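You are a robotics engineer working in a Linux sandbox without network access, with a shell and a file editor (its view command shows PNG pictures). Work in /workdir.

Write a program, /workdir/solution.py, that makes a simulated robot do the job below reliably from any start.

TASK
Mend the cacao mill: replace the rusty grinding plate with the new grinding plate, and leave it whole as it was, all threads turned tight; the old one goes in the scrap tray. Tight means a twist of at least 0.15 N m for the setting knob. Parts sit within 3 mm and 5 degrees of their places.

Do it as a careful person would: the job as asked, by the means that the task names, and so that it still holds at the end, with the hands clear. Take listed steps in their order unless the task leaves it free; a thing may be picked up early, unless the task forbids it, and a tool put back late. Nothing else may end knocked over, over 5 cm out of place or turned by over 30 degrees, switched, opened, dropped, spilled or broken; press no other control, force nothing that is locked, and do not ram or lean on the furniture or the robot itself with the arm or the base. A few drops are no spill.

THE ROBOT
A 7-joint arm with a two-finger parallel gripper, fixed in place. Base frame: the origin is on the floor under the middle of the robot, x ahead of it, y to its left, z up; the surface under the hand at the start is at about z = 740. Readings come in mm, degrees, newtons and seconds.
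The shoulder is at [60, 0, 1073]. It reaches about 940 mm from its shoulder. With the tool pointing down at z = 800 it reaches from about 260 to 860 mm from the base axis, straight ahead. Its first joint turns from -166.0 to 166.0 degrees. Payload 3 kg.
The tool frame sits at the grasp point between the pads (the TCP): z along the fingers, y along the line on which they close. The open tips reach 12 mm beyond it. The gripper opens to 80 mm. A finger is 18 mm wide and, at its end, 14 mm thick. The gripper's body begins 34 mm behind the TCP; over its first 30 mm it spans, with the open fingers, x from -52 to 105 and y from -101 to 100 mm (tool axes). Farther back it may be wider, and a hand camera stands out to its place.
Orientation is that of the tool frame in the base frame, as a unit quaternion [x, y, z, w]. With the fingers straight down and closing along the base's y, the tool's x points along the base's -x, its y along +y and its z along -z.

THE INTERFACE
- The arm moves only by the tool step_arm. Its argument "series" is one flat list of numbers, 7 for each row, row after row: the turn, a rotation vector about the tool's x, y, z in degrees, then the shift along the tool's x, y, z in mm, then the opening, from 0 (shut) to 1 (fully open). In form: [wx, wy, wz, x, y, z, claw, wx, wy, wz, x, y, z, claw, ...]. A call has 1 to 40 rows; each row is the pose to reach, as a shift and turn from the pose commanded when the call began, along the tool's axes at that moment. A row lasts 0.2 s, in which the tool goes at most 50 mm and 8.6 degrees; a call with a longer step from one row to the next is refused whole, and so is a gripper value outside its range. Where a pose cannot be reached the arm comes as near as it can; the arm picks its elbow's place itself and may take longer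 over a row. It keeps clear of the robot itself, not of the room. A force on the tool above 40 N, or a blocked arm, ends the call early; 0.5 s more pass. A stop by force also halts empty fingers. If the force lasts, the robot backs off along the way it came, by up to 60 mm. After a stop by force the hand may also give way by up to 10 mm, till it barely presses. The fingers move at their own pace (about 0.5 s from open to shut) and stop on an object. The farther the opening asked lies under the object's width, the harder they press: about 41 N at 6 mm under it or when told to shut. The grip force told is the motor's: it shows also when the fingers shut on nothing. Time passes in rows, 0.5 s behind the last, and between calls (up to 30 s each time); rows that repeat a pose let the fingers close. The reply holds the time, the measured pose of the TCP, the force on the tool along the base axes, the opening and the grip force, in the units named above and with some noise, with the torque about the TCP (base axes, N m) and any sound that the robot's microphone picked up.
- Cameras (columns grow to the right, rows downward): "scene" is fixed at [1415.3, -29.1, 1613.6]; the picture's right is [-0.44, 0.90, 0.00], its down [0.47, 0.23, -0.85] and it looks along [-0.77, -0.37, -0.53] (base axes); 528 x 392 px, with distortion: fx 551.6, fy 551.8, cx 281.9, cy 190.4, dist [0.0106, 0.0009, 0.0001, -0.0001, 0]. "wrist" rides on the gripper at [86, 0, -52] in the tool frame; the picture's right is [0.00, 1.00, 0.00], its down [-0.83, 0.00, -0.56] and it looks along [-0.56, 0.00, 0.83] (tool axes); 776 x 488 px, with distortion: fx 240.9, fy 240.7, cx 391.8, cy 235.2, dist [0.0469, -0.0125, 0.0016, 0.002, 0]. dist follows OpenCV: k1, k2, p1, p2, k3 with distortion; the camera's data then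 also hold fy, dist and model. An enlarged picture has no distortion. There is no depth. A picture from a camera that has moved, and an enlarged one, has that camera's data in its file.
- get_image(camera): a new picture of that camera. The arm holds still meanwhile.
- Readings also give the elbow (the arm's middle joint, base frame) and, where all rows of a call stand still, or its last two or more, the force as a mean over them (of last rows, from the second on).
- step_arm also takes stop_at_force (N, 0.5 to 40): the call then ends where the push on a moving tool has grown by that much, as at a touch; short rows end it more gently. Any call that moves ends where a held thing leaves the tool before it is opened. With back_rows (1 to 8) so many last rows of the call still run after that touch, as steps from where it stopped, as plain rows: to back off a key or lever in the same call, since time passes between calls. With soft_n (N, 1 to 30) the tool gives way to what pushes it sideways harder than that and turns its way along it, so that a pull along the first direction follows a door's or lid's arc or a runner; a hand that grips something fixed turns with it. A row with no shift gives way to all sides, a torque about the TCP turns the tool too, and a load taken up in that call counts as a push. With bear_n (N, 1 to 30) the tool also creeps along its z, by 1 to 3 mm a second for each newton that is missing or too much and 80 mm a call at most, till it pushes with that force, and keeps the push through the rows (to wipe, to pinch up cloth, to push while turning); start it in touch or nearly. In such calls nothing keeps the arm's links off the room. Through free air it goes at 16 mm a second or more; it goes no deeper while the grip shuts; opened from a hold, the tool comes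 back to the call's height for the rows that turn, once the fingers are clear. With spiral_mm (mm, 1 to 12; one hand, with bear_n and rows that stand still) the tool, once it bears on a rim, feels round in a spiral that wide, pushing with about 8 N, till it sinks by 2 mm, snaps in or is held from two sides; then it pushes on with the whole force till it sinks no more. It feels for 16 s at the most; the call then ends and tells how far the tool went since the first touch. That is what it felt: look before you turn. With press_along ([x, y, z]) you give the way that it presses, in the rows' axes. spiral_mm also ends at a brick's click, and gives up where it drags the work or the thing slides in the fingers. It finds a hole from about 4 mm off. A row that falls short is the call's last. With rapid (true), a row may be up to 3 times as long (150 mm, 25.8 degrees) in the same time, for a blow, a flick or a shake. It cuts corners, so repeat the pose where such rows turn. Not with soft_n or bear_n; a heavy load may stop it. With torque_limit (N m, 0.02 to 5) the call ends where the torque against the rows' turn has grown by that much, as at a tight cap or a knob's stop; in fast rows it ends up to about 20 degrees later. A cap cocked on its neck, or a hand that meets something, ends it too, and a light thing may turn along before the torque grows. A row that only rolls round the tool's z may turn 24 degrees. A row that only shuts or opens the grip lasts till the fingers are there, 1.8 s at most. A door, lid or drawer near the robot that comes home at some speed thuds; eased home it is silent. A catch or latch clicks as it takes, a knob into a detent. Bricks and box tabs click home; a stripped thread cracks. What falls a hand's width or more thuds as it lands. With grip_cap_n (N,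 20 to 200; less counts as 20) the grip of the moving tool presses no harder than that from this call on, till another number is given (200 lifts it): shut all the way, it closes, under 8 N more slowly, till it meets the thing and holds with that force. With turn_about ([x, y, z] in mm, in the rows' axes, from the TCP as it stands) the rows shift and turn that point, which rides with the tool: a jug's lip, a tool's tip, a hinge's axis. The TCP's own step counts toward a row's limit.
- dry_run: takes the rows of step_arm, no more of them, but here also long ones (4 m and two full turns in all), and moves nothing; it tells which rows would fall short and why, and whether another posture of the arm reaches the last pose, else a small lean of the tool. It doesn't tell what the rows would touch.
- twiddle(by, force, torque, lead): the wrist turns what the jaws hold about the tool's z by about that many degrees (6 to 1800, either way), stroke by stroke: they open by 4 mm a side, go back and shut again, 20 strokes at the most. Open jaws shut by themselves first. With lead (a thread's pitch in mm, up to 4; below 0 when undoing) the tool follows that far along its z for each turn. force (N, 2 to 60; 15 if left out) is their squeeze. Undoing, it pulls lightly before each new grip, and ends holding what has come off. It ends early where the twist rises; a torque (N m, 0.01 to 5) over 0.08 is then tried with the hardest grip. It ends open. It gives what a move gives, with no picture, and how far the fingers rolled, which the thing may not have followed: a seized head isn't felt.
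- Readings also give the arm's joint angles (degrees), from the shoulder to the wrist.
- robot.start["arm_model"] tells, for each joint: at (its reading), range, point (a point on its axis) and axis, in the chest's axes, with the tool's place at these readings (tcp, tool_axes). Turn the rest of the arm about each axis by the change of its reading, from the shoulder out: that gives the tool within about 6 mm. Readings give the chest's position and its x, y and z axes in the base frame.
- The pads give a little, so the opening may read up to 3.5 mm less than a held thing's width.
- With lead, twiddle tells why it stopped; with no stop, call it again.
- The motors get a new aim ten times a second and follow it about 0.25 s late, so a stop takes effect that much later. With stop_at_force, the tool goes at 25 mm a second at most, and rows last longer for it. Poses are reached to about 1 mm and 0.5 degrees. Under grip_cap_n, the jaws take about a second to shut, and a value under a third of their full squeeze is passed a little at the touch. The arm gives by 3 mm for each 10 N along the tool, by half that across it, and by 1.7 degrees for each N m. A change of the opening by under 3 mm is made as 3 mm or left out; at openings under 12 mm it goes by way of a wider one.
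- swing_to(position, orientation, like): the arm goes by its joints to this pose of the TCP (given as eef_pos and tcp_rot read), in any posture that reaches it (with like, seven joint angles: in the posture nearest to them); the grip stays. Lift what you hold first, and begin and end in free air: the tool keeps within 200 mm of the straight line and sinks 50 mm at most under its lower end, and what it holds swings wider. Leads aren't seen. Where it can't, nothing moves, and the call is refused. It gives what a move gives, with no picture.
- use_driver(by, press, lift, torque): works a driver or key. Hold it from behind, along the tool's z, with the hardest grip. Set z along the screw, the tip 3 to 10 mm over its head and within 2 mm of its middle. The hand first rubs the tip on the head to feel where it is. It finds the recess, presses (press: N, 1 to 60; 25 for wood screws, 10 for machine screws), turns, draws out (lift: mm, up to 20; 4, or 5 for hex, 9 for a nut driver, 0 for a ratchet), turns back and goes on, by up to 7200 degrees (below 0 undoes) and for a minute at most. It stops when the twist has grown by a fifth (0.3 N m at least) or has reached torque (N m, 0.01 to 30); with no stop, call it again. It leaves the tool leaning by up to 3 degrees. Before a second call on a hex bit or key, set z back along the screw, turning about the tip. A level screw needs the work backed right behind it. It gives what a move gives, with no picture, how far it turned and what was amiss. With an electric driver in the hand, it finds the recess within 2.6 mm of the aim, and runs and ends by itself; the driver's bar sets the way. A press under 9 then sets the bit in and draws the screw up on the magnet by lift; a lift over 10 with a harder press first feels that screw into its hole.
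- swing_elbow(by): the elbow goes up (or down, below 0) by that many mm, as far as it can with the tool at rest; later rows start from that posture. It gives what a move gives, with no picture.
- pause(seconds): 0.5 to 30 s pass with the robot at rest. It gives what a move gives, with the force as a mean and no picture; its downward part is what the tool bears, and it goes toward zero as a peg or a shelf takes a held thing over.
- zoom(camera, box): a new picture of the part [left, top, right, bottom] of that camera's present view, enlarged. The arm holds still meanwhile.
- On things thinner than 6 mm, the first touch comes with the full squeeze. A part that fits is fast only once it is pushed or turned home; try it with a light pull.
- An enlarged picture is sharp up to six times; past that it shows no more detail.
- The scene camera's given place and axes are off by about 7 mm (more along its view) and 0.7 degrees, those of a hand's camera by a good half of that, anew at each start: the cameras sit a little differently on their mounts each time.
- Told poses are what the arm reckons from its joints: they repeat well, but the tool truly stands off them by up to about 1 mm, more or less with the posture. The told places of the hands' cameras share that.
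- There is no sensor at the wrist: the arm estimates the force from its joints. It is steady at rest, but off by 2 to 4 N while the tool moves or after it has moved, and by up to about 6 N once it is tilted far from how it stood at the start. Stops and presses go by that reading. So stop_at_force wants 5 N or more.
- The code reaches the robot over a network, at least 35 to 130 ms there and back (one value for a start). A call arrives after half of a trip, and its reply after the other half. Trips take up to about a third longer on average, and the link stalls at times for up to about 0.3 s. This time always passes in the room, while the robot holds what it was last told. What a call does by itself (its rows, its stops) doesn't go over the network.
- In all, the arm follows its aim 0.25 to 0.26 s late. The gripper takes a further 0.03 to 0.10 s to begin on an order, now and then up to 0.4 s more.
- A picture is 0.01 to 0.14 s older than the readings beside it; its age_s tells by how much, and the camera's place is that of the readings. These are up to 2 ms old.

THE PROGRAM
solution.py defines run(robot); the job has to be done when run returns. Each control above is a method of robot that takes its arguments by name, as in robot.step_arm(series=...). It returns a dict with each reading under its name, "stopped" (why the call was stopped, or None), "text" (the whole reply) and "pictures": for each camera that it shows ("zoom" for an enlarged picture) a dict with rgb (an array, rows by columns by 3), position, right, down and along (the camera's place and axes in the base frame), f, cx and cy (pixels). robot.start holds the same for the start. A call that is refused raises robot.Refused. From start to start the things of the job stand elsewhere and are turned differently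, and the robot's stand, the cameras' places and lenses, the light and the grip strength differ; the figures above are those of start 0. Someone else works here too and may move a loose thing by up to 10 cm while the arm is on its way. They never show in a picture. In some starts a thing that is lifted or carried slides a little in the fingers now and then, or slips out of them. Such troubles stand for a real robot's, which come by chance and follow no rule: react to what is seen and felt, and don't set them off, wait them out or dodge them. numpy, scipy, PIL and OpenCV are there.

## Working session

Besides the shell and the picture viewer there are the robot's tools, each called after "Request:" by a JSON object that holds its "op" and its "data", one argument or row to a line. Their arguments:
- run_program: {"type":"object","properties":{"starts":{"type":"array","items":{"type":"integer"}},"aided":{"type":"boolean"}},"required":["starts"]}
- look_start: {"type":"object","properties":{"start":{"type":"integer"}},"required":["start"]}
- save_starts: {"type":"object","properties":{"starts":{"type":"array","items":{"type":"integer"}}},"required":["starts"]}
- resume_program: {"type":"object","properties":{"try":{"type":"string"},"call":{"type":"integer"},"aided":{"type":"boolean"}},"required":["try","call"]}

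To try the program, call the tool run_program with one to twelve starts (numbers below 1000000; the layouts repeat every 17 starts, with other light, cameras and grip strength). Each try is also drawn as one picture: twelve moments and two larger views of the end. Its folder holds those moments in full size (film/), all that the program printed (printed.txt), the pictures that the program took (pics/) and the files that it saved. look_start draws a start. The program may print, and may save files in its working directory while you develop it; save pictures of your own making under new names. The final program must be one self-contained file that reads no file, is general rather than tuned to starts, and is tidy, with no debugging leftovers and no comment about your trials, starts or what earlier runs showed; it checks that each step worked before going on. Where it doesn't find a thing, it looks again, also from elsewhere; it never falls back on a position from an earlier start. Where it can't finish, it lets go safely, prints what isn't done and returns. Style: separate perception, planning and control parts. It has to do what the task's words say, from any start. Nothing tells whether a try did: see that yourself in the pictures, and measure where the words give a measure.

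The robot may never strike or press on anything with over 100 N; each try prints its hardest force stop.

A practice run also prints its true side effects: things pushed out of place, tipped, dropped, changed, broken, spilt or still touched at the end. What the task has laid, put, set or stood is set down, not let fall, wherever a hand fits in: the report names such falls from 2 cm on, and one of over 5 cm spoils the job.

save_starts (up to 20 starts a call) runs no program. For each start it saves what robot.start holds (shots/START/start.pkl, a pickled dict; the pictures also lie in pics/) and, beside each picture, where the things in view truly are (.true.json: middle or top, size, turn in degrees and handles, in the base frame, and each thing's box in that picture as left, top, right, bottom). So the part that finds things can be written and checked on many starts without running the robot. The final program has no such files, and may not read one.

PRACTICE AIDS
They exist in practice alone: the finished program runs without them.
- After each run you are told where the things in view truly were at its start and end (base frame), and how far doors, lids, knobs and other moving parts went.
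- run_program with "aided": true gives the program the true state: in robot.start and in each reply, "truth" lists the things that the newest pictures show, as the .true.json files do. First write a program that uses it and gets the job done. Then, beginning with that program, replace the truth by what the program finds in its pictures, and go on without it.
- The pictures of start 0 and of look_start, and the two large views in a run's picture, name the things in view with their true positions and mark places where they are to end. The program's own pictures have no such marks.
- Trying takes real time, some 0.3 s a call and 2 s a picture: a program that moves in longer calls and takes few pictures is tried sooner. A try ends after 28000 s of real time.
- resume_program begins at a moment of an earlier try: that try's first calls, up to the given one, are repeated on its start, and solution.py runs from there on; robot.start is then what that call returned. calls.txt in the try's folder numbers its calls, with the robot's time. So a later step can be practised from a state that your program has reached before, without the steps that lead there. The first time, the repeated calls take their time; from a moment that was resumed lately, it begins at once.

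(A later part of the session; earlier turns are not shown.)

```bash
cd /workdir; cat dev/src/50_task.py
```

```text
# =================================================================================================
# The job
# =================================================================================================

class Job:
    """Takes the mill apart and puts it together again, checking each step."""

    TRIES = 8
    KNOB_TWIST = 0.3        # twice what counts as tight
    KNOB_SQUEEZE = 30.0
    DRAG = 1.6              # how far the tightening knob takes the crank round with it
    CENTRAL = 1.2           # how far the hopper may be off the runner, which has play of its own

    def __init__(self, robot):
        self.robot, self.bench, self.arm = robot, Bench(), Arm(robot)
        self.kinematics = Kinematics(robot.start)
        self.planner = Planner(self.kinematics, self.bench)
        self.eyes = Eyes(robot, self.arm, self.bench)
        self.detour = self.kinematics.way_round_mast()
        self.lost = None    # a part that has to be looked for before anything else
        self.pinches = 3    # the tries that are left for centring the hopper
        self.swings = itertools.cycle((None, 0, 45, -90, 135, -180))
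        self.steps = [
            ("find the mill, the tray and the new plate", self.survey),
            ("unscrew the setting knob", lambda: self.take_off(KNOB)),
            ("take off the crank", lambda: self.take_off(CRANK)),
            ("take off the runner and hopper", lambda: self.take_off(RUNNER)),
            ("put the rusty plate in the scrap tray", self.scrap),
            ("fit the new plate", lambda: self.put_on(NEW_PLATE)),
            ("fit the runner and hopper", self.fit_runner),
            ("fit the crank", lambda: self.put_on(CRANK)),
            ("screw the setting knob tight", self.screw_on),
            ("see that the rusty plate is still in the tray", self.review),
        ]

    def mend(self):
        while self.steps:
            name, step = self.steps[0]
            self.persist(step)
            print("Done:", name)
            del self.steps[0]

    def persist(self, step):
        """Takes a step up again, from what is then seen, after a slip or another setback."""
        for _ in range(self.TRIES):
            try:
                self.recover()
                return step()
            except (Trouble, self.robot.Refused) as trouble:
                print("Setback:", trouble)
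                if isinstance(trouble, Slipped):
                    self.lose(trouble.part, trouble.pose)
                elif not self.arm.held:
                    self.lost = self.lost or next(iter(self.bench.fallen), None)
                self.back_off()
        raise Trouble("too many setbacks")

    def lose(self, part, pose):
        """Notes that a part has left the fingers at a pose, and has to be looked for."""
        self.bench.note(part, self.bench.rests(part, Pose.level(pose.p, pose.yaw))[0])
        self.bench.fallen.add(part)
        self.lost = part

    def recover(self):
        """Looks for the part that has been lost from sight, if there is one."""
        if self.lost:
            self.find(self.lost)
            self.lost = None

    def give_up(self):
        """Sets down what is held, on a free spot or else right below, and takes the hand clear."""
        for action in (self.park, self.let_go):
                if self.arm.held:
                    action()
            self.back_off()

    # --- The steps ---

    def survey(self):
        bench, eyes = self.bench, self.eyes
        eyes.mount = Pose()
        self.free_arm()
        self.sight_mill()
        self.close_in()
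        views = self.calibrate()
        self.overlook()
        views.append(eyes.wide())
        self.note_mill(views[-1], bench.where[STAND])
        bench.board = board_edges(views, bench.where[STAND])
        self.note_crank()
        self.find(TRAY)
        self.find(NEW_PLATE)

    def take_off(self, part):
        self.fetch(part)
        self.park()

    def scrap(self):
        """Lays the rusty plate in the tray, which is looked at again from right above it."""
        arm, bench = self.arm, self.bench
        if bench.lies_in_tray(OLD_PLATE):
            return
        self.fetch(OLD_PLATE)
        for _ in range(4):
            tray = bench.where[TRAY]
            place = self.planner.tray_place(arm.pose, arm.hold)
            if place is None:
                self.park()
                raise Trouble("the rusty plate needs a new grip to reach the tray")
            self.carry(place)
            self.keep_track(TRAY, slack=12)
            if tray.is_near(bench.where[TRAY], 8, 8):
                self.set_down(place.shifted(bench.where[TRAY].p - tray.p), TRAY_OPENING)
                break
        if not bench.lies_in_tray(OLD_PLATE):
            raise Trouble("the rusty plate does not lie in the tray")

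    def put_on(self, part):
        bench = self.bench
        if not bench.is_seated(part):
            self.fetch(part, bench.seats(part))
            self.release(part, self.insert(part))
        if not bench.is_seated(part):
            raise Trouble(f"the {part.name} does not sit in its place")

    def fit_runner(self):
        """Puts the runner on, and sees to it that the hopper sits straight and central on it."""
        arm, bench = self.arm, self.bench
        for attempt in range(self.TRIES):
            if arm.held:
                self.put_on(RUNNER)
            elif RUNNER in bench.fallen or bench.where[RUNNER].tilt > UPRIGHT:
                self.take_off(RUNNER)
            hopper, runner = self.sight_hopper(), bench.where[RUNNER]
            off = apart(hopper.p, runner.p) if hopper.tilt < 4 else np.inf
            if self.pinches and bench.is_seated(RUNNER) and self.CENTRAL < off < 3.5:
                self.centre_hopper()
            elif off < (2.5 if attempt or bench.on_spindle(runner) else 1.5):
                if bench.is_seated(RUNNER):
                    return
                self.put_on(RUNNER)
            elif bench.on_spindle(runner):
                self.take_off(RUNNER)
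            else:
                self.straighten(hopper)
        raise Trouble("the hopper sits askew")

    def screw_on(self):
        arm, bench = self.arm, self.bench
        self.fetch(KNOB, bench.seats(KNOB))
        at = self.insert(KNOB)
        arm.jaws(KNOB.opening)
        bench.note(KNOB, at)
        tight = self.turn_knob(1, until="torque asked", torque=self.KNOB_TWIST)
        self.release(KNOB, bench.where[KNOB])
        if not (tight and bench.is_seated(KNOB)):
            raise Trouble("the setting knob did not screw home")

    def review(self):
        """Sees that the rusty plate has not been moved out of the tray, and ends clear of all."""
        if not self.arm.held:
            self.overlook()
            self.keep_track(TRAY, slack=12)
            self.keep_track(OLD_PLATE)
        self.scrap()
        self.overlook()

    # --- Looking ---

    def sight_mill(self):
        """Finds the mill roughly: with the fixed camera, or else with the hand looking about."""
        level = self.bench.level
        centres = grid(level * UP, 1000, 12)
        for swing in itertools.islice(self.swings, 6):
            if swing:
                ahead = self.kinematics.bearing(self.arm.pose.p) + swing
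                ahead = np.clip(ahead, -140, Kinematics.CLEAR_OF_MAST)
                self.travel(Pose.hand(520 * heading(ahead) + (level + 430) * UP, ahead, -20))
            view = self.eyes.scene() if swing is None else self.eyes.wide()
            mill = spot_mill(view, centres)
            if mill:
                return self.note_mill(view, mill)
        raise Trouble("the mill is not in sight")

    def close_in(self):
        """Looks at the mill from side after side, till it and the leaflet are made out."""
        bench, eyes = self.bench, self.eyes
        used, seen = [], False
        while len(used) < 5 and not (seen and LEAFLET in bench.where):
            used.append(self.overlook(used))
            view = eyes.wide()
            mill = spot_mill(view, grid(bench.where[STAND].p, 200, 6), least=0.25)
            if mill:
                self.note_mill(view, mill)
                eyes.cast = view.cast
                seen = eyes.confirm(STAND, slack=12)
        if not seen:
            raise Trouble("the mill is not where it seemed to be")

    def note_mill(self, view, mill):
        """Notes the mill with all its parts, and the leaflet beside it, as a picture shows them."""
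        bench = self.bench
        view.cast = colour_cast(view, mill)
        bench.note(STAND, mill)
        bench.crank_turn = spot_crank_turn(view, mill)
        bench.where.pop(RUNNER, None)
        for part in (OLD_PLATE, RUNNER, CRANK, KNOB):
            bench.note(part, bench.seats(part)[0])
        self.eyes.note(LEAFLET, spot_leaflet(view, mill, bench.where.get(LEAFLET)))

    def note_crank(self):
        """Measures how the crank stands, so that it can be left the same way."""
        bench = self.bench
        self.find(CRANK)
        bench.crank_turn = bench.where[CRANK].yaw - bench.where[STAND].yaw
        if abs(wrap(bench.crank_turn, 90)) < 3:     # square with the stand, as far as can be seen
            bench.crank_turn -= wrap(bench.crank_turn, 90)
        bench.note(RUNNER, bench.seats(RUNNER)[0])
        bench.crank_turn += self.DRAG

    def overlook(self, used=()):
        """Goes to where the whole board is in sight, and gives that pose."""
        leaflet = self.bench.where.get(LEAFLET)
        [pose] = self.planner.viewpoints(
            self.bench.where[STAND].p, 430, 1, self.arm.pose, used, leans=(-20, -10, 0),
            facing=leaflet.yaw - 90 if leaflet else None)
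        self.travel(pose)
        return pose

    def calibrate(self):
        """Finds how the hand's camera truly sits.  Gives the wide views taken on the way."""
        bench, eyes = self.bench, self.eyes
        stand, close, wide = bench.where[STAND], [], []
        for pose in self.planner.viewpoints(stand.p, 270, 4, self.arm.pose):
            self.travel(pose)
            wide.append(eyes.wide())
            close.append(eyes.close(STAND, stand, 10))
        mount, stand, support = fit_mount(close, stand, bench.obstacles(ignore=(STAND,)))
        if support < 0.5:
            raise Trouble("the views of the mill's stand don't agree")
        eyes.mount, bench.level = mount, stand.p[2]
        bench.note(STAND, stand)
        for view in wide:
            view.camera = view.camera @ mount
        return wide

    def keep_track(self, thing, **options):
        if not self.eyes.confirm(thing, **options):
            self.find(thing)

    def check_mill(self):
        """Looks where the mill is.  Where the held crank hides the stand, the hopper tells."""
        if self.eyes.confirm(STAND):
            return
        hopper = self.arm.held is CRANK and self.eyes.hopper(self.bench.where[RUNNER])
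        if not hopper or apart(hopper.p, self.bench.where[STAND].p) > 4:
            self.find(STAND)

    def sight_hopper(self):
        """The hopper's pose, from a close look at it and the runner."""
        arm, bench, used = self.arm, self.bench, []
        for attempt in range(3):
            if attempt or apart(arm.pose.p, bench.where[RUNNER].p) > 30:
                rim = bench.where[RUNNER] @ (0, 0, HOPPER.grip_height)
                used += self.planner.viewpoints(rim, 170, 1, arm.pose, used)
                self.travel(used[-1])
            self.keep_track(RUNNER)
            hopper = self.eyes.hopper(bench.where[RUNNER])
            if hopper:
                return hopper
        raise Trouble("the hopper is not on the runner")

    def find(self, thing):
        """Looks for a thing where it was last, then all over the board: from here and elsewhere."""
        arm, bench = self.arm, self.bench
        everywhere = (bench.where[STAND].p, 560)
        looks = [(*everywhere, None)]       # centre, radius, and the distance to look from
        if thing in bench.where:
            last_place = np.r_[bench.where[thing].p[:2], bench.level]
            near = (last_place, 230 if thing in bench.fallen else 170)
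            looks = [(*near, None), (*near, 260), (*near, 260)]
        used, loaded = [arm.pose], arm.held is not None
        for centre, radius, distance in looks + [(*everywhere, 430)] * 4:
            if distance:
                distance += 50 if loaded else 0
                with contextlib.suppress(NoWay):
                    used += self.planner.viewpoints(centre, distance, 1, arm.pose, used,
                                                    loaded=loaded)
                    self.travel(used[-1])
            if self.eyes.search(thing, centre, radius):
                return
        if thing.blobs:
            bench.fallen.add(thing)
        raise Trouble(f"the {thing.name} is not to be found")

    # --- Moving about ---

    @property
    def hand_yaw(self):
        """The hand's yaw, counted along the last joint's travel."""
        about = self.kinematics.bearing(self.arm.pose.p) - self.arm.joints[6]
        return about + wrap(self.arm.aim.hand_angles[0] - about)

    def free_arm(self):
        """Gets the arm out from behind the mast, and its last joint back from its end of travel."""
        while self.detour:
            joints = self.detour.pop(0)
            self.arm.swing_to(self.kinematics.tool_at(joints), joints)
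        off = self.hand_yaw - self.kinematics.middle_yaw(self.arm.pose.p)
        if abs(off) > 145:
            self.arm.roll(math.copysign(135, off) - off)

    def travel(self, goal):
        arm = self.arm
        balls = hand_balls(max(arm.opening, arm.aim_opening))
        if arm.held:
            load = np.array(arm.held.balls, float)
            balls = np.vstack([balls, np.c_[arm.hold @ load[:, :3], load[:, 3]]])
        if not arm.follow(self.planner.route(arm.aim, self.hand_yaw, goal, balls) + [goal]):
            raise Trouble(f"the arm did not get through ({arm.stopped or 'it fell short'})")
        if self.planner.elbow_sags(arm.joints, goal):
            arm.raise_elbow()

    def carry(self, place):
        """Brings the held part over a place."""
        hand = place @ self.arm.hold.inverse()
        self.travel(hand.raised(self.bench.headroom(self.arm.held, place)))

    def back_off(self):
        """Takes the hand straight up, clear of the spindle and of what lies on the board."""
        arm, bench = self.arm, self.bench
        if not arm.held:
            arm.jaws(max(arm.opening, TRAY_OPENING))
        lowest = (arm.pose @ arm.hold).p[2] if arm.held else arm.pose.p[2] - 15
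        near_mill = STAND in bench.where and apart(arm.pose.p, bench.where[STAND].p) < 70
        clear = bench.level + (SPINDLE_TOP + 25 if near_mill else 60)
        try:
            arm.rise(max(clear - lowest, 0), step=8)
        except Slipped as slip:
            self.lose(slip.part, slip.pose)
            self.back_off()

    # --- Taking parts up ---

    def fetch(self, part, seats=()):
        """Gets a part into the fingers; with `seats`, in a grip that lets it go onto one."""
        arm, bench, laid = self.arm, self.bench, []
        for _ in range(10):
            if arm.held:
                return
            if bench.is_toppled(part):
                self.stand_up()
                continue
            at = bench.where[part]
            at_mill = seats or bench.on_spindle(at)
            grip = self.planner.grip(part, arm.pose, seats, len(laid)) if at_mill else None
            if grip:
                if self.approach(part, grip, part.opening):
                    self.lift(part)
            elif self.approach(part, self.planner.any_grip(part, at), part.opening - 10):
                self.lift(part)
                if seats:
                    self.park(avoid=laid if part is NEW_PLATE else ())
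                    laid.append(bench.where[part])
        raise Trouble(f"the {part.name} could not be taken")

    def approach(self, part, grip, opening):
        """Brings the open fingers round a part.  Tells whether it lay where it was expected."""
        arm, bench = self.arm, self.bench
        above = grip.raised(bench.headroom(part, bench.where[part]))
        arm.aim_opening = opening
        self.travel(above)
        grip = self.correct_grip(part, grip, above, any_turn=True)
        if grip is None:
            return False
        arm.line(grip.raised(25))
        if not arm.feel(grip, 3) and arm.height_over(grip) > 3:
            if not bench.is_toppled(part) or arm.height_over(grip) > 12:
                raise Trouble(f"something keeps the fingers from the {part.name}")
            grip = grip.raised(arm.height_over(grip) + 2)   # the hopper is wide enough for that
        arm.settle(grip)
        if part not in bench.fallen:
            grip = self.correct_grip(part, grip, above)
            if grip is None:
                return False
            arm.settle(grip)
        return True

    def correct_grip(self, part, grip, above, any_turn=False):
        """The grip, shifted to where the part is seen now; None if it has to be planned anew."""
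        bench, before = self.bench, self.bench.where[part]
        if not self.eyes.confirm(part, any_turn=any_turn):
            self.arm.line(above)
            if bench.on_spindle(before):
                self.keep_track(STAND)
            self.find(part)
            return None
        motion = bench.where[part] @ before.inverse()
        if grip.distance_to(motion @ grip) > 5 or before.angle_to(bench.where[part]) > 8:
            self.arm.line(above)
            return None
        yaw, lean, _ = grip.hand_angles
        return Pose.hand(motion @ grip.p, yaw + motion.yaw, lean)

    def lift(self, part):
        """Shuts the fingers on a part, unscrews it if need be, and raises it clear."""
        arm, bench = self.arm, self.bench
        at = bench.where[part]
        hold = arm.aim.inverse() @ at
        if part is KNOB and bench.on_spindle(at):
            if not self.turn_knob(-1, until="come off"):
                raise Trouble("the setting knob does not come off")
            at = arm.pose @ hold
        arm.shut()
        if not 0.7 * part.width < arm.opening < part.width + 4.5:
            self.lost = part
            raise Trouble(f"the fingers did not get hold of the {part.name}")
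        arm.held, arm.hold = part, hold
        bench.take(part)
        arm.rise(bench.headroom(part, at), step=7)
        self.check_hold()

    def check_hold(self):
        """Looks how the part sits in the fingers.  Tells whether that could be seen."""
        hold = self.eyes.held_part()
        self.arm.hold = hold or self.arm.hold
        return hold is not None

    def turn_knob(self, way, until, **options):
        """Screws the knob on (1) or off (-1), a turn at a time, centring on it before each.

        Tells whether the turning came to the end that is named by `until`.
        """
        arm, bench = self.arm, self.bench
        yaw = self.kinematics.middle_yaw(bench.where[KNOB].p) + 85 * way
        for _ in range(14):
            arm.jaws(KNOB.opening)
            arm.line(Pose.hand(bench.where[KNOB] @ (0, 0, KNOB.grip_height), self.hand_yaw))
            arm.roll(yaw - self.hand_yaw)
            if not self.eyes.confirm(KNOB):
                self.lost = KNOB
                raise Trouble("the setting knob is out of sight")
            arm.settle(Pose.hand(bench.where[KNOB] @ (0, 0, KNOB.grip_height), yaw))
            before = arm.pose
            why = arm.twiddle(by=360 * way, lead=THREAD_PITCH * way, force=self.KNOB_SQUEEZE,
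                              **options)
            bench.note(KNOB, bench.where[KNOB].raised(arm.height_over(before)))
            if until in why:
                return True
        return False

    # --- Putting the runner and hopper right ---

    def stand_up(self):
        """Swings the toppled runner back onto its foot, by its hopper."""
        arm, bench = self.arm, self.bench
        grip, angle = self.planner.righting(bench.where[RUNNER])
        if self.approach(RUNNER, grip, FULL_OPENING):
            arm.jaws(HOPPER.width - 4)
            swing = self.planner.swing(bench.where[RUNNER], arm.aim, angle, 36)
            arm.follow(swing, stop_at_force=20)
            arm.feel(arm.aim.raised(-20))
            arm.jaws(FULL_OPENING)
            self.lose(RUNNER, arm.pose)
            arm.rise(Bench.HOVER)
            self.recover()

    def straighten(self, hopper):
        """Lifts the hopper off the collar of the parked runner and lowers it onto it squarely."""
        arm, runner = self.arm, self.bench.where[RUNNER]
        grip = self.planner.any_grip(HOPPER, hopper)
        arm.aim_opening = FULL_OPENING
        self.travel(grip.raised(Bench.HOVER))
        if not arm.feel(grip, 3):
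            raise Trouble("something keeps the fingers from the hopper")
        arm.jaws(HOPPER.width - 4)
        arm.rise(10, step=3)
        hopper = self.eyes.hopper(runner.raised(10)) or hopper.raised(10)
        home = Pose.level(runner.p, hopper.yaw) @ hopper.inverse() @ arm.pose
        arm.settle(home.raised(10))
        arm.feel(home.raised(-3))
        arm.jaws(FULL_OPENING)
        arm.rise(Bench.HOVER)

    def centre_hopper(self):
        """Takes the seated hopper between the finger tips and slides it to the runner's middle."""
        arm, bench = self.arm, self.bench
        self.pinches -= 1
        if self.approach(RUNNER, self.planner.pinch(arm.pose), FULL_OPENING):
            for slack in (8, 4.5, 1, -2.5):
                arm.jaws(HOPPER.width + slack)
            hopper = self.eyes.confirm(RUNNER) and self.eyes.hopper(bench.where[RUNNER])
            if hopper:
                arm.settle(arm.pose.shifted((bench.where[RUNNER].p - hopper.p) * (1, 1, 0)))
            arm.jaws(FULL_OPENING)
            arm.rise(bench.headroom(RUNNER, bench.where[RUNNER]))

    # --- Setting parts down ---

    def park(self, avoid=()):
        """Stands the held part on a free spot of the board."""
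        arm, taken = self.arm, list(avoid)
        for _ in range(4):
            place = self.planner.parking(arm.held, arm.pose, arm.hold, taken)
            self.carry(place)
            if self.eyes.is_bare(arm.held, place):
                return self.set_down(place)
            taken.append(place)
        raise Trouble(f"no free place for the {arm.held.name}")

    def set_down(self, place, opening=None):
        """Lowers the held part till it touches, and lets go."""
        arm = self.arm
        doubt = 6 if self.check_hold() and place.tilt < 1 else 30
        hand = place @ arm.hold.inverse()
        arm.line(hand.raised(doubt + 4))
        if arm.feel(hand.raised(-16)) or arm.height_over(hand) > doubt:
            raise Trouble(f"the {arm.held.name} did not touch down where it should")
        self.release(arm.held, place, opening)

    def let_go(self):
        """Lowers the held part onto whatever is under it."""
        arm = self.arm
        arm.feel(arm.aim.raised(self.bench.level - 20 - arm.pose.p[2]), 4)
        arm.jaws(arm.held.opening)

    def release(self, part, place, opening=None):
        """Lets go of the part that stands at `place`, rises, and looks at it."""
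        arm, bench = self.arm, self.bench
        arm.jaws(opening or part.opening - 4)
        bench.note(part, place)
        arm.rise(bench.headroom(part, place))
        if place.tilt > 1:
            self.lose(part, place)
        elif not self.eyes.confirm(part, any_turn=True):
            self.lost = part
        self.recover()

    def insert(self, part):
        """Threads the held part onto the spindle, down to its seat.  Gives its pose there."""
        arm, bench = self.arm, self.bench
        short, leeway = (KNOB_THREAD, 4.5) if part is KNOB else (0, 2)
        for twist in (0, 0, 4, -4):
            seat = self.aim_at_spindle(part).raised(short).spun(twist)
            hand = seat @ arm.hold.inverse()
            arm.settle(hand.raised(bench.level + SPINDLE_TOP + 3 - seat.p[2]))
            arm.feel(hand.raised(-5), 2.5)
            for _ in range(3):
                if arm.height_over(hand) > leeway:
                    arm.spiral(3)
            if arm.height_over(hand) <= leeway:
                return seat
            arm.rise(bench.level + SPINDLE_TOP + 25 - (arm.pose @ arm.hold).p[2], step=8)
        self.park()
        raise Trouble(f"the {part.name} does not go onto its seat")

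    def aim_at_spindle(self, part):
        """Brings the held part over the spindle and looks at both.  Gives the seat to go for."""
        arm, bench = self.arm, self.bench
        seat, stand = self.planner.seat(part, arm.pose, arm.hold), bench.where[STAND]
        for attempt in range(4):
            if seat is None:
                break
            self.carry(seat)
            if attempt == 0:
                self.check_mill()
            if stand.is_near(bench.where[STAND], 1, 1):
                bench.note(STAND, stand)    # it has not moved, and was measured better before
            if not self.check_hold():
                break
            seat = self.planner.seat(part, arm.pose, arm.hold)
            if seat and arm.pose.is_near(seat @ arm.hold.inverse(), 8, 6):
                return seat
        self.park()
        raise Trouble(f"the {part.name} needs a new grip")


def run(robot):
    job = Job(robot)
    try:
        job.mend()
    except Exception as trouble:    # whatever it is, the hand must not stay loaded
        print("Stopped:", trouble)
        job.give_up()
        print("Not done:", "; ".join(name for name, _ in job.steps))
```

```bash
cd /workdir; cat dev/src/30_planning.py
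```

```text
# =================================================================================================
# Planning
# =================================================================================================

def excess(values, scale):
    """A cost that grows with the square of what lies above zero."""
    return (np.maximum(0, values) / scale) ** 2


class Kinematics:
    """The arm's joints, from the robot's own model, and balls that cover its links."""

    HAND_LENGTH = 260.0

    # A mast rises from the robot's own stand.  An arm that lies behind it can only get to the front
    # by way of postures that back off from it, fold in over the shoulder, and unfold again.
    MAST = np.array([-157.0, 157.0, 0.0])
    CLEAR_OF_MAST = 100.0       # the bearing up to which the arm passes it freely
    ROUND_MAST = ((65, -45, 80, 105, 40, 90, 20), (120, -75, 30, 115, 25, 135, 0),
                  (75, -75, -25, 130, -20, 125, 0), (60, -25, 0, 125, 0, 80, 0))

    def __init__(self, start):
        model = start["arm_model"]
        origin, axes = np.array(start["chest position"]), np.array(start["chest axes"])
        self.at = np.array(model["at"], float)
        self.low, self.high = np.array(model["range"], float).T
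        self.points = origin + np.array(model["point"]) @ axes
        self.axes = unit(np.array(model["axis"]) @ axes)
        self.tool = Pose.of_tool(start)
        self.shoulder = self.points[0]

        elbow, wrist, flange = self.points[3], self.points[5], self.points[6]
        hinge, forearm, pitch, spin = self.axes[3:]
        balls = [(3, elbow + side * hinge, 62) for side in (-65, 0, 65)]
        balls += [(4, wrist - back * forearm, 58) for back in (200, 260, 320)]
        balls += [(4, wrist - back * forearm + side * pitch, 45)
                  for back in (0, 60, 120) for side in (-60, 0, 60)]
        balls += [(5, wrist, 55)] + [(5, flange - back * spin, 56) for back in (50, 100, 130)]
        self.ball_links, self.ball_centres, self.ball_radii = map(np.array, zip(*balls))

    def motions(self, joints):
        """How each link has moved from the model's posture, for rows of joint angles."""
        R, p = np.tile(np.eye(3), (len(joints), 1, 1)), np.zeros((len(joints), 3))
        links = []
        for point, axis, change in zip(self.points, self.axes, np.radians(joints - self.at).T):
            step = Rotation.from_rotvec(change[:, None] * axis).as_matrix()
            p = p + np.einsum("nij,nj->ni", R, point - step @ point)
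            R = R @ step
            links.append((R, p))
        return links

    def balls(self, joints):
        links = self.motions(joints)
        return np.stack([links[k][0] @ centre + links[k][1]
                         for k, centre in zip(self.ball_links, self.ball_centres)], axis=1)

    def tool_at(self, joints):
        R, p = self.motions(joints[None])[-1]
        return Pose(p[0], R[0]) @ self.tool

    def way_round_mast(self):
        """The postures that lead to the front, if the arm begins behind the mast."""
        wrist, forearm, pitch = self.points[5], self.axes[4], self.axes[5]
        web = wrist + 85 * pitch        # the forearm is cranked to one side
        if self.bearing(wrist) < self.CLEAR_OF_MAST or np.cross(self.MAST - web, forearm)[2] < 15:
            return []
        way = np.array(self.ROUND_MAST, float)
        return [way[0], *(step for a, b in zip(way, way[1:]) for step in np.linspace(a, b, 4)[1:])]

    def bearing(self, point):
        return azimuth(point - self.shoulder)

    def middle_yaw(self, point):
        """The tool's yaw at a point, with the last joint in the middle of its travel."""
        return self.bearing(point) - (self.low[6] + self.high[6]) / 2

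    def wound_yaw(self, pose):
        """The tool's yaw, counted within the travel of the last joint."""
        middle = self.middle_yaw(pose.p)
        return middle + wrap(pose.hand_angles[0] - middle)

    def solve(self, poses):
        """Elbow-up joint angles for the poses, and whether each one is reached.

        The hand begins upright and leans by degrees, which keeps the wrist from flipping.
        """
        wrists = np.array([pose @ (0, 0, -self.HAND_LENGTH) for pose in poses])
        angles = np.array([pose.hand_angles for pose in poses])
        joints = np.tile([0.0, 25, 0, 100, 0, 55, 0], (len(poses), 1))
        joints[:, 0] = [self.bearing(pose.p) for pose in poses]
        joints[:, 6] = joints[:, 0] - [self.wound_yaw(pose) for pose in poses]
        relaxing = np.array([0, 0, 0.3, 0, 0.08, 0, 0])
        for share in np.clip(np.linspace(-0.2, 2.0, 26), 0, 1):
            axes = turn("ZYX", angles * [1, -share, share]) @ turn("y", 180)
            goal = wrists + self.HAND_LENGTH * axes[:, :, 2]
            error, jacobian = self.linearise(joints, goal, axes)
            across = jacobian.transpose(0, 2, 1)
            inverse = across @ np.linalg.inv(jacobian @ across + 1e-3 * np.eye(6))
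            drift = -relaxing * np.radians(joints)
            error_left = error - np.einsum("nij,nj->ni", jacobian, drift)
            step = drift + np.einsum("nij,nj->ni", inverse, error_left)
            step /= np.maximum(1, np.abs(step).max(axis=1, keepdims=True) / 0.4)
            joints = np.clip(joints + np.degrees(step), self.low, self.high)
        return joints, np.linalg.norm(error, axis=1) < 0.012

    def linearise(self, joints, goal, axes):
        """The tool's error, with 300 mm counting as a radian, and how the joints change it."""
        links = self.motions(joints)
        R, p = links[-1]
        tcp = R @ self.tool.p + p
        twist = Rotation.from_matrix(axes @ (R @ self.tool.R).transpose(0, 2, 1)).as_rotvec()
        jacobian = np.zeros((len(joints), 6, 7))
        for k, (R, p) in enumerate(links):
            axis = R @ self.axes[k]
            jacobian[:, :3, k] = np.cross(axis, tcp - (R @ self.points[k] + p)) / 300
            jacobian[:, 3:, k] = axis
        return np.hstack([(goal - tcp) / 300, twist]), jacobian

    def strain(self, joints):
        """A cost for being near a joint's end or the mast, a stretched elbow, a straight wrist."""
        room = np.minimum(joints - self.low, self.high - joints).min(axis=1)
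        elbow, wrist = joints[:, 3], np.hypot(joints[:, 5], 0.25 * joints[:, 4])
        cost = excess(35 - room, 15) + excess(65 - elbow, 20) + excess(28 - wrist, 10)
        cost += (joints[:, 2] / 50) ** 2 + (joints[:, 4] / 120) ** 2
        cost += excess(joints[:, 0] - self.CLEAR_OF_MAST, 6)
        return np.where((room < 8) | (elbow < 31), np.inf, cost)


# Balls (x, y, z, radius in the tool frame) that cover the gripper's body and its camera.
BODY_BALLS = np.array(
    [(0, y, z, r) for y in range(-84, 85, 21) for z, r in ((-54, 21), (-78, 25), (-102, 30))]
    + [(-43, y, z, 12) for y in (-14, 0, 14) for z in (-54, -74)]
    + [(92, 0, -66, 21), (58, 0, -83, 12)], float)


def hand_balls(opening=FULL_OPENING):
    fingers = [(0, side * (opening / 2 + out), z, radius)
               for side in (-1, 1) for out, z, radius in ((5, 2, 12), (14, -20, 14))]
    return np.vstack([BODY_BALLS, fingers])


def body_bottom(hand):
    """The height of the lowest point of the gripper's body and camera."""
    return ((hand @ BODY_BALLS[:, :3])[:, 2] - BODY_BALLS[:, 3]).min()


def clearance(centres, radii, obstacles):
    """The least gap between balls (rows of them, one row for a pose) and the obstacles."""
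    gap = np.full(centres.shape[:-1], 1e3)
    for obstacle in obstacles:
        gap = np.minimum(gap, obstacle.distance(centres) - radii)
    return gap.min(axis=-1)


def hand_gaps(poses, balls, obstacles):
    return clearance(np.array([pose @ balls[:, :3] for pose in poses]), balls[:, 3], obstacles)


def cheapest(options, costs, purpose):
    if not np.isfinite(costs).any():
        raise NoWay(f"no clear way to {purpose}")
    return options[int(np.argmin(costs))]


class Planner:
    """Chooses grips, viewpoints, parking places and routes that are in reach and clear."""

    HAND_GAP, ARM_GAP, ROUTE_GAP = 3.0, 20.0, 22.0
    LEANS = (-45, 30)       # how far the hand may lean when it sets a part down
    AWKWARD = 12.0          # the cost from which a plate is better laid down and taken afresh

    def __init__(self, kinematics, bench):
        self.kinematics, self.bench = kinematics, bench

    # --- Costs ---

    def arm_gaps(self, joints):
        obstacles = [*self.bench.obstacles(), self.bench.table]
        return clearance(self.kinematics.balls(joints), self.kinematics.ball_radii, obstacles)

    def costs(self, options, opening=FULL_OPENING, ignore=(), least_gap=HAND_GAP):
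        """The cost of each option, a list of tool poses that all have to be taken."""
        poses = [pose for option in options for pose in option]
        joints, reached = self.kinematics.solve(poses)
        hand = hand_gaps(poses, hand_balls(opening), self.bench.obstacles(ignore))
        arm = self.arm_gaps(joints)
        cost = self.kinematics.strain(joints) + 20 / np.clip(hand, 1, 40) + excess(45 - arm, 12)
        cost[~reached | (hand < least_gap) | (arm < self.ARM_GAP)] = np.inf
        ends = np.cumsum([len(option) for option in options])
        return np.array([part.max() for part in np.split(cost, ends[:-1])])

    def elbow_sags(self, joints, pose):
        """Whether the arm has come near something that it would clear better with its elbow up."""
        gap, planned = self.arm_gaps(np.vstack([joints, self.kinematics.solve([pose])[0]]))
        return gap < min(90, planned - 8)

    def effort(self, poses, others):
        """A small cost for turning the hand between each pose and its counterpart, or one pose."""
        yaw = self.kinematics.wound_yaw
        others = itertools.repeat(others) if isinstance(others, Pose) else others
        return np.array([abs(yaw(a) - yaw(b)) / 180 for a, b in zip(poses, others)])

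    def handling(self, part, places, hands, opening=None, least_gap=HAND_GAP):
        """The cost of each hand pose that takes up, or lets go of, the part at its place."""
        bench = self.bench
        ignore = [RUNNER if part is HOPPER else part]
        if bench.on_spindle(places[0]):
            ignore += bench.mill
        options = [[hand, hand.raised(bench.headroom(part, place))]
                   for place, hand in zip(places, hands)]
        return self.costs(options, opening or part.opening, ignore, least_gap)

    # --- Where to look from ---

    def viewpoints(self, point, distance, count, now, used=(), leans=(-40, -20, 0, 15),
                   facing=None, loaded=False):
        """Tool poses that show a point clear of the fingers and their load, from unused sides."""
        if loaded:
            sights = [(-14, 30), (-14, -30)]
        else:
            sights = [(-18, 0), (-4, 0)] if distance < 400 else [(-18, 0)]
        poses = []
        for yaw, lean, sight in itertools.product(ANY_YAW, leans, sights):
            R = Pose.hand((0, 0, 0), yaw, lean).R
            poses.append(Pose(point - R @ (CAMERA_AT + distance * turn("yx", sight) @ UP), R))
        costs = self.costs([[pose] for pose in poses]) + 0.3 * self.effort(poses, now)
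        gaps = hand_gaps(poses, hand_balls(), self.bench.obstacles())
        costs[gaps < (100 if loaded else 30)] = np.inf
        if facing is not None:
            costs += [abs(wrap(pose.hand_angles[0] - facing)) / 30 for pose in poses]
        chosen = []
        for _ in range(count):
            repeats = [sum(3 * math.exp(-(pose.angle_to(other) / 70) ** 2)
                           for other in (*used, *chosen)) for pose in poses]
            chosen.append(cheapest(poses, costs + repeats, "look"))
        return sorted(chosen, key=self.kinematics.wound_yaw)

    # --- How to take hold ---

    def grip(self, part, now, seats=(), moves=0):
        """The best grip on an upright part, which also suits one of the seats; or None.

        The more `moves` a plate has had for the sake of a better grip, the less good it need be.
        """
        at = self.bench.where[part]
        if at.tilt > UPRIGHT or part in self.bench.fallen:
            return None
        hands = []
        for yaw, lean in itertools.product(part.grip_yaws, part.leans):
            rise = 0.1 * abs(lean) if part is RUNNER else 0     # keeps the tips off its shoulder
            hands.append(Pose.hand(at @ (0, 0, part.grip_height + rise), at.yaw + yaw, lean))
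        costs = self.handling(part, [at] * len(hands), hands) + 0.3 * self.effort(hands, now)
        costs += [abs(hand.hand_angles[1] - part.leans[0]) / 15 for hand in hands]
        if part is CRANK:
            costs[1] += 1       # rather with its arm on the camera's side
        later = []
        for seat in seats:
            fitting = [seat @ at.inverse() @ hand for hand in hands]
            later.append(self.handling(part, [seat] * len(hands), fitting)
                         + self.effort(hands, fitting))
        if later:
            costs += np.min(later, axis=0)
        limit = self.AWKWARD if part is NEW_PLATE and not self.bench.on_spindle(at) else np.inf
        return hands[int(costs.argmin())] if costs.min() < limit * (1 + moves) else None

    def any_grip(self, part, at):
        """A grip that serves to lay a fallen, tilted or awkwardly placed part down afresh."""
        height = part.grip_height - 2 if part in PLATES else part.grip_height
        places = [((0, 0, height), part.grip_yaws, 0)]
        places += [(handle, ANY_YAW, 2) for handle in part.handles]
        floor, hands, costs = part.bottom(at), [], []

        @functools.cache
        def leaning(lean):
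            """The cost of a lean; the rusty plate has to reach the tray with it."""
            hold, cost = Pose.hand((0, 0, height), 0, lean).inverse(), math.hypot(1, lean / 10)
            return cost + (min(self.tray_places(hold)[1].min(), 30) if part is OLD_PLATE else 0)

        for (point, yaws, cost), lean in itertools.product(places, range(-180, 180, 5)):
            for hand in (at @ Pose.hand(point, yaw, lean) for yaw in yaws):
                yaw, slant, roll = hand.hand_angles
                if abs(slant) >= 62 or abs(roll) >= 15:
                    continue
                for short in (0, 6):
                    grip = Pose.hand(hand @ (0, 0, -short), yaw, slant)
                    tips = grip @ [(-9, 0, 12), (9, 0, 12)]
                    grip = grip.raised(max(0, floor + 1.5 - tips[:, 2].min()))
                    if body_bottom(grip) > floor + 5:
                        hands.append(grip)
                        costs.append(cost + short + leaning(lean) + abs(roll) / 3)
        if hands:
            costs += self.handling(part, [at] * len(hands), hands, part.opening - 10, least_gap=0)
        return cheapest(hands, costs, f"take the {part.name}")

    def pinch(self, now):
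        """A grip on the seated hopper's rim, with the gripper's body just clear of the spindle."""
        runner = self.bench.where[RUNNER]
        rim = np.r_[runner.p[:2], self.bench.level + SPINDLE_TOP + 3 - FINGER_LENGTH]
        hands = [Pose.hand(rim, yaw, lean) for yaw in ANY_YAW for lean in (0, 10, -10)]
        costs = self.handling(HOPPER, [runner] * len(hands), hands) + self.effort(hands, now)
        costs += [abs(hand.hand_angles[1]) / 10 for hand in hands]
        return cheapest(hands, costs, "centre the hopper")

    def righting(self, at):
        """The grip on the toppled hopper, and the angle by which to swing it up."""
        lying = Pose(at.p, turn("ZY", (azimuth(at.R[:, 2]), at.tilt)))
        options = [(lying @ Pose.hand((0, 0, 48), yaw, lean * way), at.tilt - left)
                   for yaw, way in ((0, 1), (180, -1)) for lean in range(30, 101, 10)
                   for left in (0, 10, 20, 30)]
        paths = [self.swing(at, grip, angle, 4) for grip, angle in options]
        costs = self.costs([[path[0].raised(Bench.HOVER), *path] for path in paths],
                           ignore=(RUNNER,))
        costs += [excess(at.tilt - angle, 12) for _, angle in options]
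        costs[[min(map(body_bottom, path)) < TOPPLED.bottom(at) + 8 for path in paths]] = np.inf
        return cheapest(options, costs, "stand the runner up")

    @staticmethod
    def swing(at, grip, angle, count):
        """Hand poses that swing the toppled hopper up, about the rim of the runner's foot."""
        toward = azimuth(at.R[:, 2])
        foot = at.p + turn("ZY", (toward, at.tilt)) @ (28, 0, -3)
        return [Pose(foot + 10 * share * UP, tipped(toward, -angle * share)) @ grip.shifted(-foot)
                for share in np.linspace(0, 1, count)]

    # --- Where to set down ---

    def attitude(self, part, hold):
        """The most upright pose that the hand can give the held part on a level top at z = 0."""
        lean = math.degrees(math.atan2(-hold.R[0, 2], -hold.R[2, 2]))
        pose = Pose(R=hold.R.T @ turn("y", lean - np.clip(lean, *self.LEANS)) @ hold.R)
        return pose.raised(-part.bottom(pose))

    def parking(self, part, now, hold, taken=()):
        """A free place on the board for the held part, out of the way of the work."""
        at, attitude = now @ hold, self.attitude(part, hold)
        yaw = now.hand_angles[0] - (attitude @ hold.inverse()).hand_angles[0]
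        lying = attitude.tilt > 25      # it may then fall on its side again, and need another grip
        widest = 180 if lying else 90 if part in (CRANK, *PLATES) or at.tilt > UPRIGHT else 0
        centres = grid(self.bench.where[STAND].p, 440, 40 if lying else 20)
        options = []
        for spin in range(-widest, widest + 1, 45):
            costs = self.crowding(part, centres, yaw + spin, taken)
            costs += np.linalg.norm((centres - at.p)[:, :2], axis=1) / 150 + abs(spin) / 180
            options += [(cost, Pose.level(centre, yaw + spin) @ attitude)
                        for cost, centre in zip(costs, centres) if np.isfinite(cost)]
        if not options:
            raise Trouble(f"no free place for the {part.name}")
        costs, places = zip(*sorted(options, key=lambda option: option[0])[:400])
        hands = [place @ hold.inverse() for place in places]
        costs = costs + self.handling(part, places, hands)
        if lying:
            lean = max(self.LEANS) if hands[0].hand_angles[1] < 0 else min(self.LEANS)
            again = [Pose.hand(hand.p, hand.hand_angles[0], lean) for hand in hands]
            costs += np.minimum(self.handling(part, places, again), 30)
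        return cheapest(places, costs, f"set the {part.name} down")

    def crowding(self, part, centres, yaw, taken):
        """The cost of standing the part at each of the centres, by what is round it."""
        bench, footprint = self.bench, np.array(part.footprint)
        feet, radii = centres[:, None] + (footprint * (1, 1, 0)) @ turn("z", -yaw), footprint[:, 2]
        kept_free = [Drum(55, 0, 20, pose=pose) for pose in (*taken, bench.where[TRAY])]
        gap = clearance(feet + 5 * UP, radii, bench.obstacles() + kept_free)
        edge = (bench.margins(feet).min(axis=-1) - radii).min(axis=1)
        reach = np.linalg.norm((centres - self.kinematics.shoulder)[:, :2], axis=1)
        costs = excess(70 - gap, 25) + excess(50 - edge, 20) + excess(reach - 765, 14)

        # The leaning hand that carries a plate needs room.
        room = 200 if part is RUNNER else 150
        for thing in (TRAY, NEW_PLATE) if part in (KNOB, CRANK) else (TRAY, NEW_PLATE, STAND):
            if thing in bench.where:
                costs += excess(room - np.linalg.norm(centres - bench.where[thing].p, axis=1), 40)
        return np.where((edge > 15) & (gap > 20) & (reach > 330) & (reach < 830), costs, np.inf)

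    def tray_places(self, hold):
        """Places for the rusty plate in the tray, with their costs for this hold on it."""
        tray = self.bench.where[TRAY]
        places = [Pose.level(tray @ (x, y, TRAY_FLOOR), yaw) for yaw in range(0, 360, 10)
                  for x in (-16, 0, 16) for y in (-16, 0, 16)]
        hands = [place @ hold.inverse() for place in places]
        costs = self.handling(OLD_PLATE, places, hands, TRAY_OPENING)
        return places, costs + [apart(place.p, tray.p) / 20 for place in places]

    def tray_place(self, now, hold):
        """The best place in the tray for the held rusty plate; or None."""
        places, costs = self.tray_places(hold)
        costs += self.effort([place @ hold.inverse() for place in places], now)
        return places[int(costs.argmin())] if costs.min() < self.AWKWARD else None

    def seat(self, part, now, hold):
        """The seat that the held part can best be brought to; or None."""
        seats = self.bench.seats(part)
        hands = [seat @ hold.inverse() for seat in seats]
        costs = self.handling(part, seats, hands) + self.effort(hands, now)
        return seats[int(costs.argmin())] if np.isfinite(costs).any() else None

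    # --- How to get there.  A waypoint is (x, y, z, yaw, lean, roll). ---

    def route(self, start, start_yaw, goal, balls):
        """Tool poses along the shortest clear way, one for a row."""
        first = np.r_[start.p, start_yaw, start.hand_angles[1:]]
        last = np.r_[goal.p, self.kinematics.wound_yaw(goal), goal.hand_angles[1:]]
        obstacles = [*self.bench.obstacles(), self.bench.table]
        end_gaps = np.minimum(hand_gaps([start, goal], balls, obstacles) - 2, 10)
        least_bend = min(50, self.kinematics.solve([start, goal])[0][:, 3].min() - 3)

        @functools.cache
        def is_clear(a, b):
            steps = np.linspace(a, b, 2 + int(self.rows(np.subtract(b, a)) * 2))
            poses = [Pose.hand(step[:3], *step[3:]) for step in steps]
            wanted = self.ROUTE_GAP
            for end, gap in zip((first, last), end_gaps):
                away = np.hypot(*(steps - end)[:, :2].T) + np.abs(steps - end)[:, 3:].sum(axis=1)
                wanted = np.minimum(wanted, gap + 0.15 * away)
            if (hand_gaps(poses, balls, obstacles) < wanted).any():
                return False
            joints, reached = self.kinematics.solve(poses[::-2])
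            smooth = np.abs(np.diff(joints, axis=0)).max(initial=0) < 30
            return (smooth and reached.all() and joints[:, 3].min() > least_bend
                    and self.arm_gaps(joints).min() > self.ARM_GAP)

        for way in self.ways(first, last):
            legs = [(a, b) for a, b in zip(way, way[1:]) if (a != b).any()]
            if all(is_clear(tuple(a), tuple(b)) for a, b in legs):
                return [pose for a, b in legs for pose in self.leg(a, b)]
        raise NoWay("no clear route")

    def ways(self, first, last):
        """Lists of waypoints that go up, across (perhaps round a corner) and down; short first."""
        up, middle = np.r_[UP, 0, 0, 0], (first + last) / 2
        outward = np.r_[heading(self.kinematics.bearing(middle[:3])), 0, 0, 0]
        corners = [[]] + [[middle * [1, 1, 1, 1, lean, 1] + rise * up + out * outward]
                          for rise in (0, 60, 120, 200, 300) for out in (0, -70, -150, 70)
                          for lean in (1, 0)]
        lifts = (0, 20, 45, 80, 120, 170, 230)
        ways = [np.array([first, first + rise * up, *corner, last + fall * up, last])
                for corner in corners for rise in lifts for fall in lifts]
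        ways.sort(key=lambda way: sum(map(self.rows, np.diff(way, axis=0))) + 4 * len(way))
        return ways

    @staticmethod
    def rows(change):
        """How many rows the change between two waypoints takes at travelling speed."""
        return max(np.linalg.norm(change[:3]) / 28, np.abs(change[3:]).sum() / 7.5)

    def leg(self, first, last):
        """Poses from one waypoint to the next, easing in and out."""
        middles = np.arange(math.ceil(self.rows(last - first)) + 2) + 0.5
        steps = np.minimum(np.minimum(middles, middles[::-1]), 2)
        shares = np.cumsum(steps) / steps.sum()
        return [Pose.hand(at[:3], *at[3:]) for at in first + shares[:, None] * (last - first)]
```

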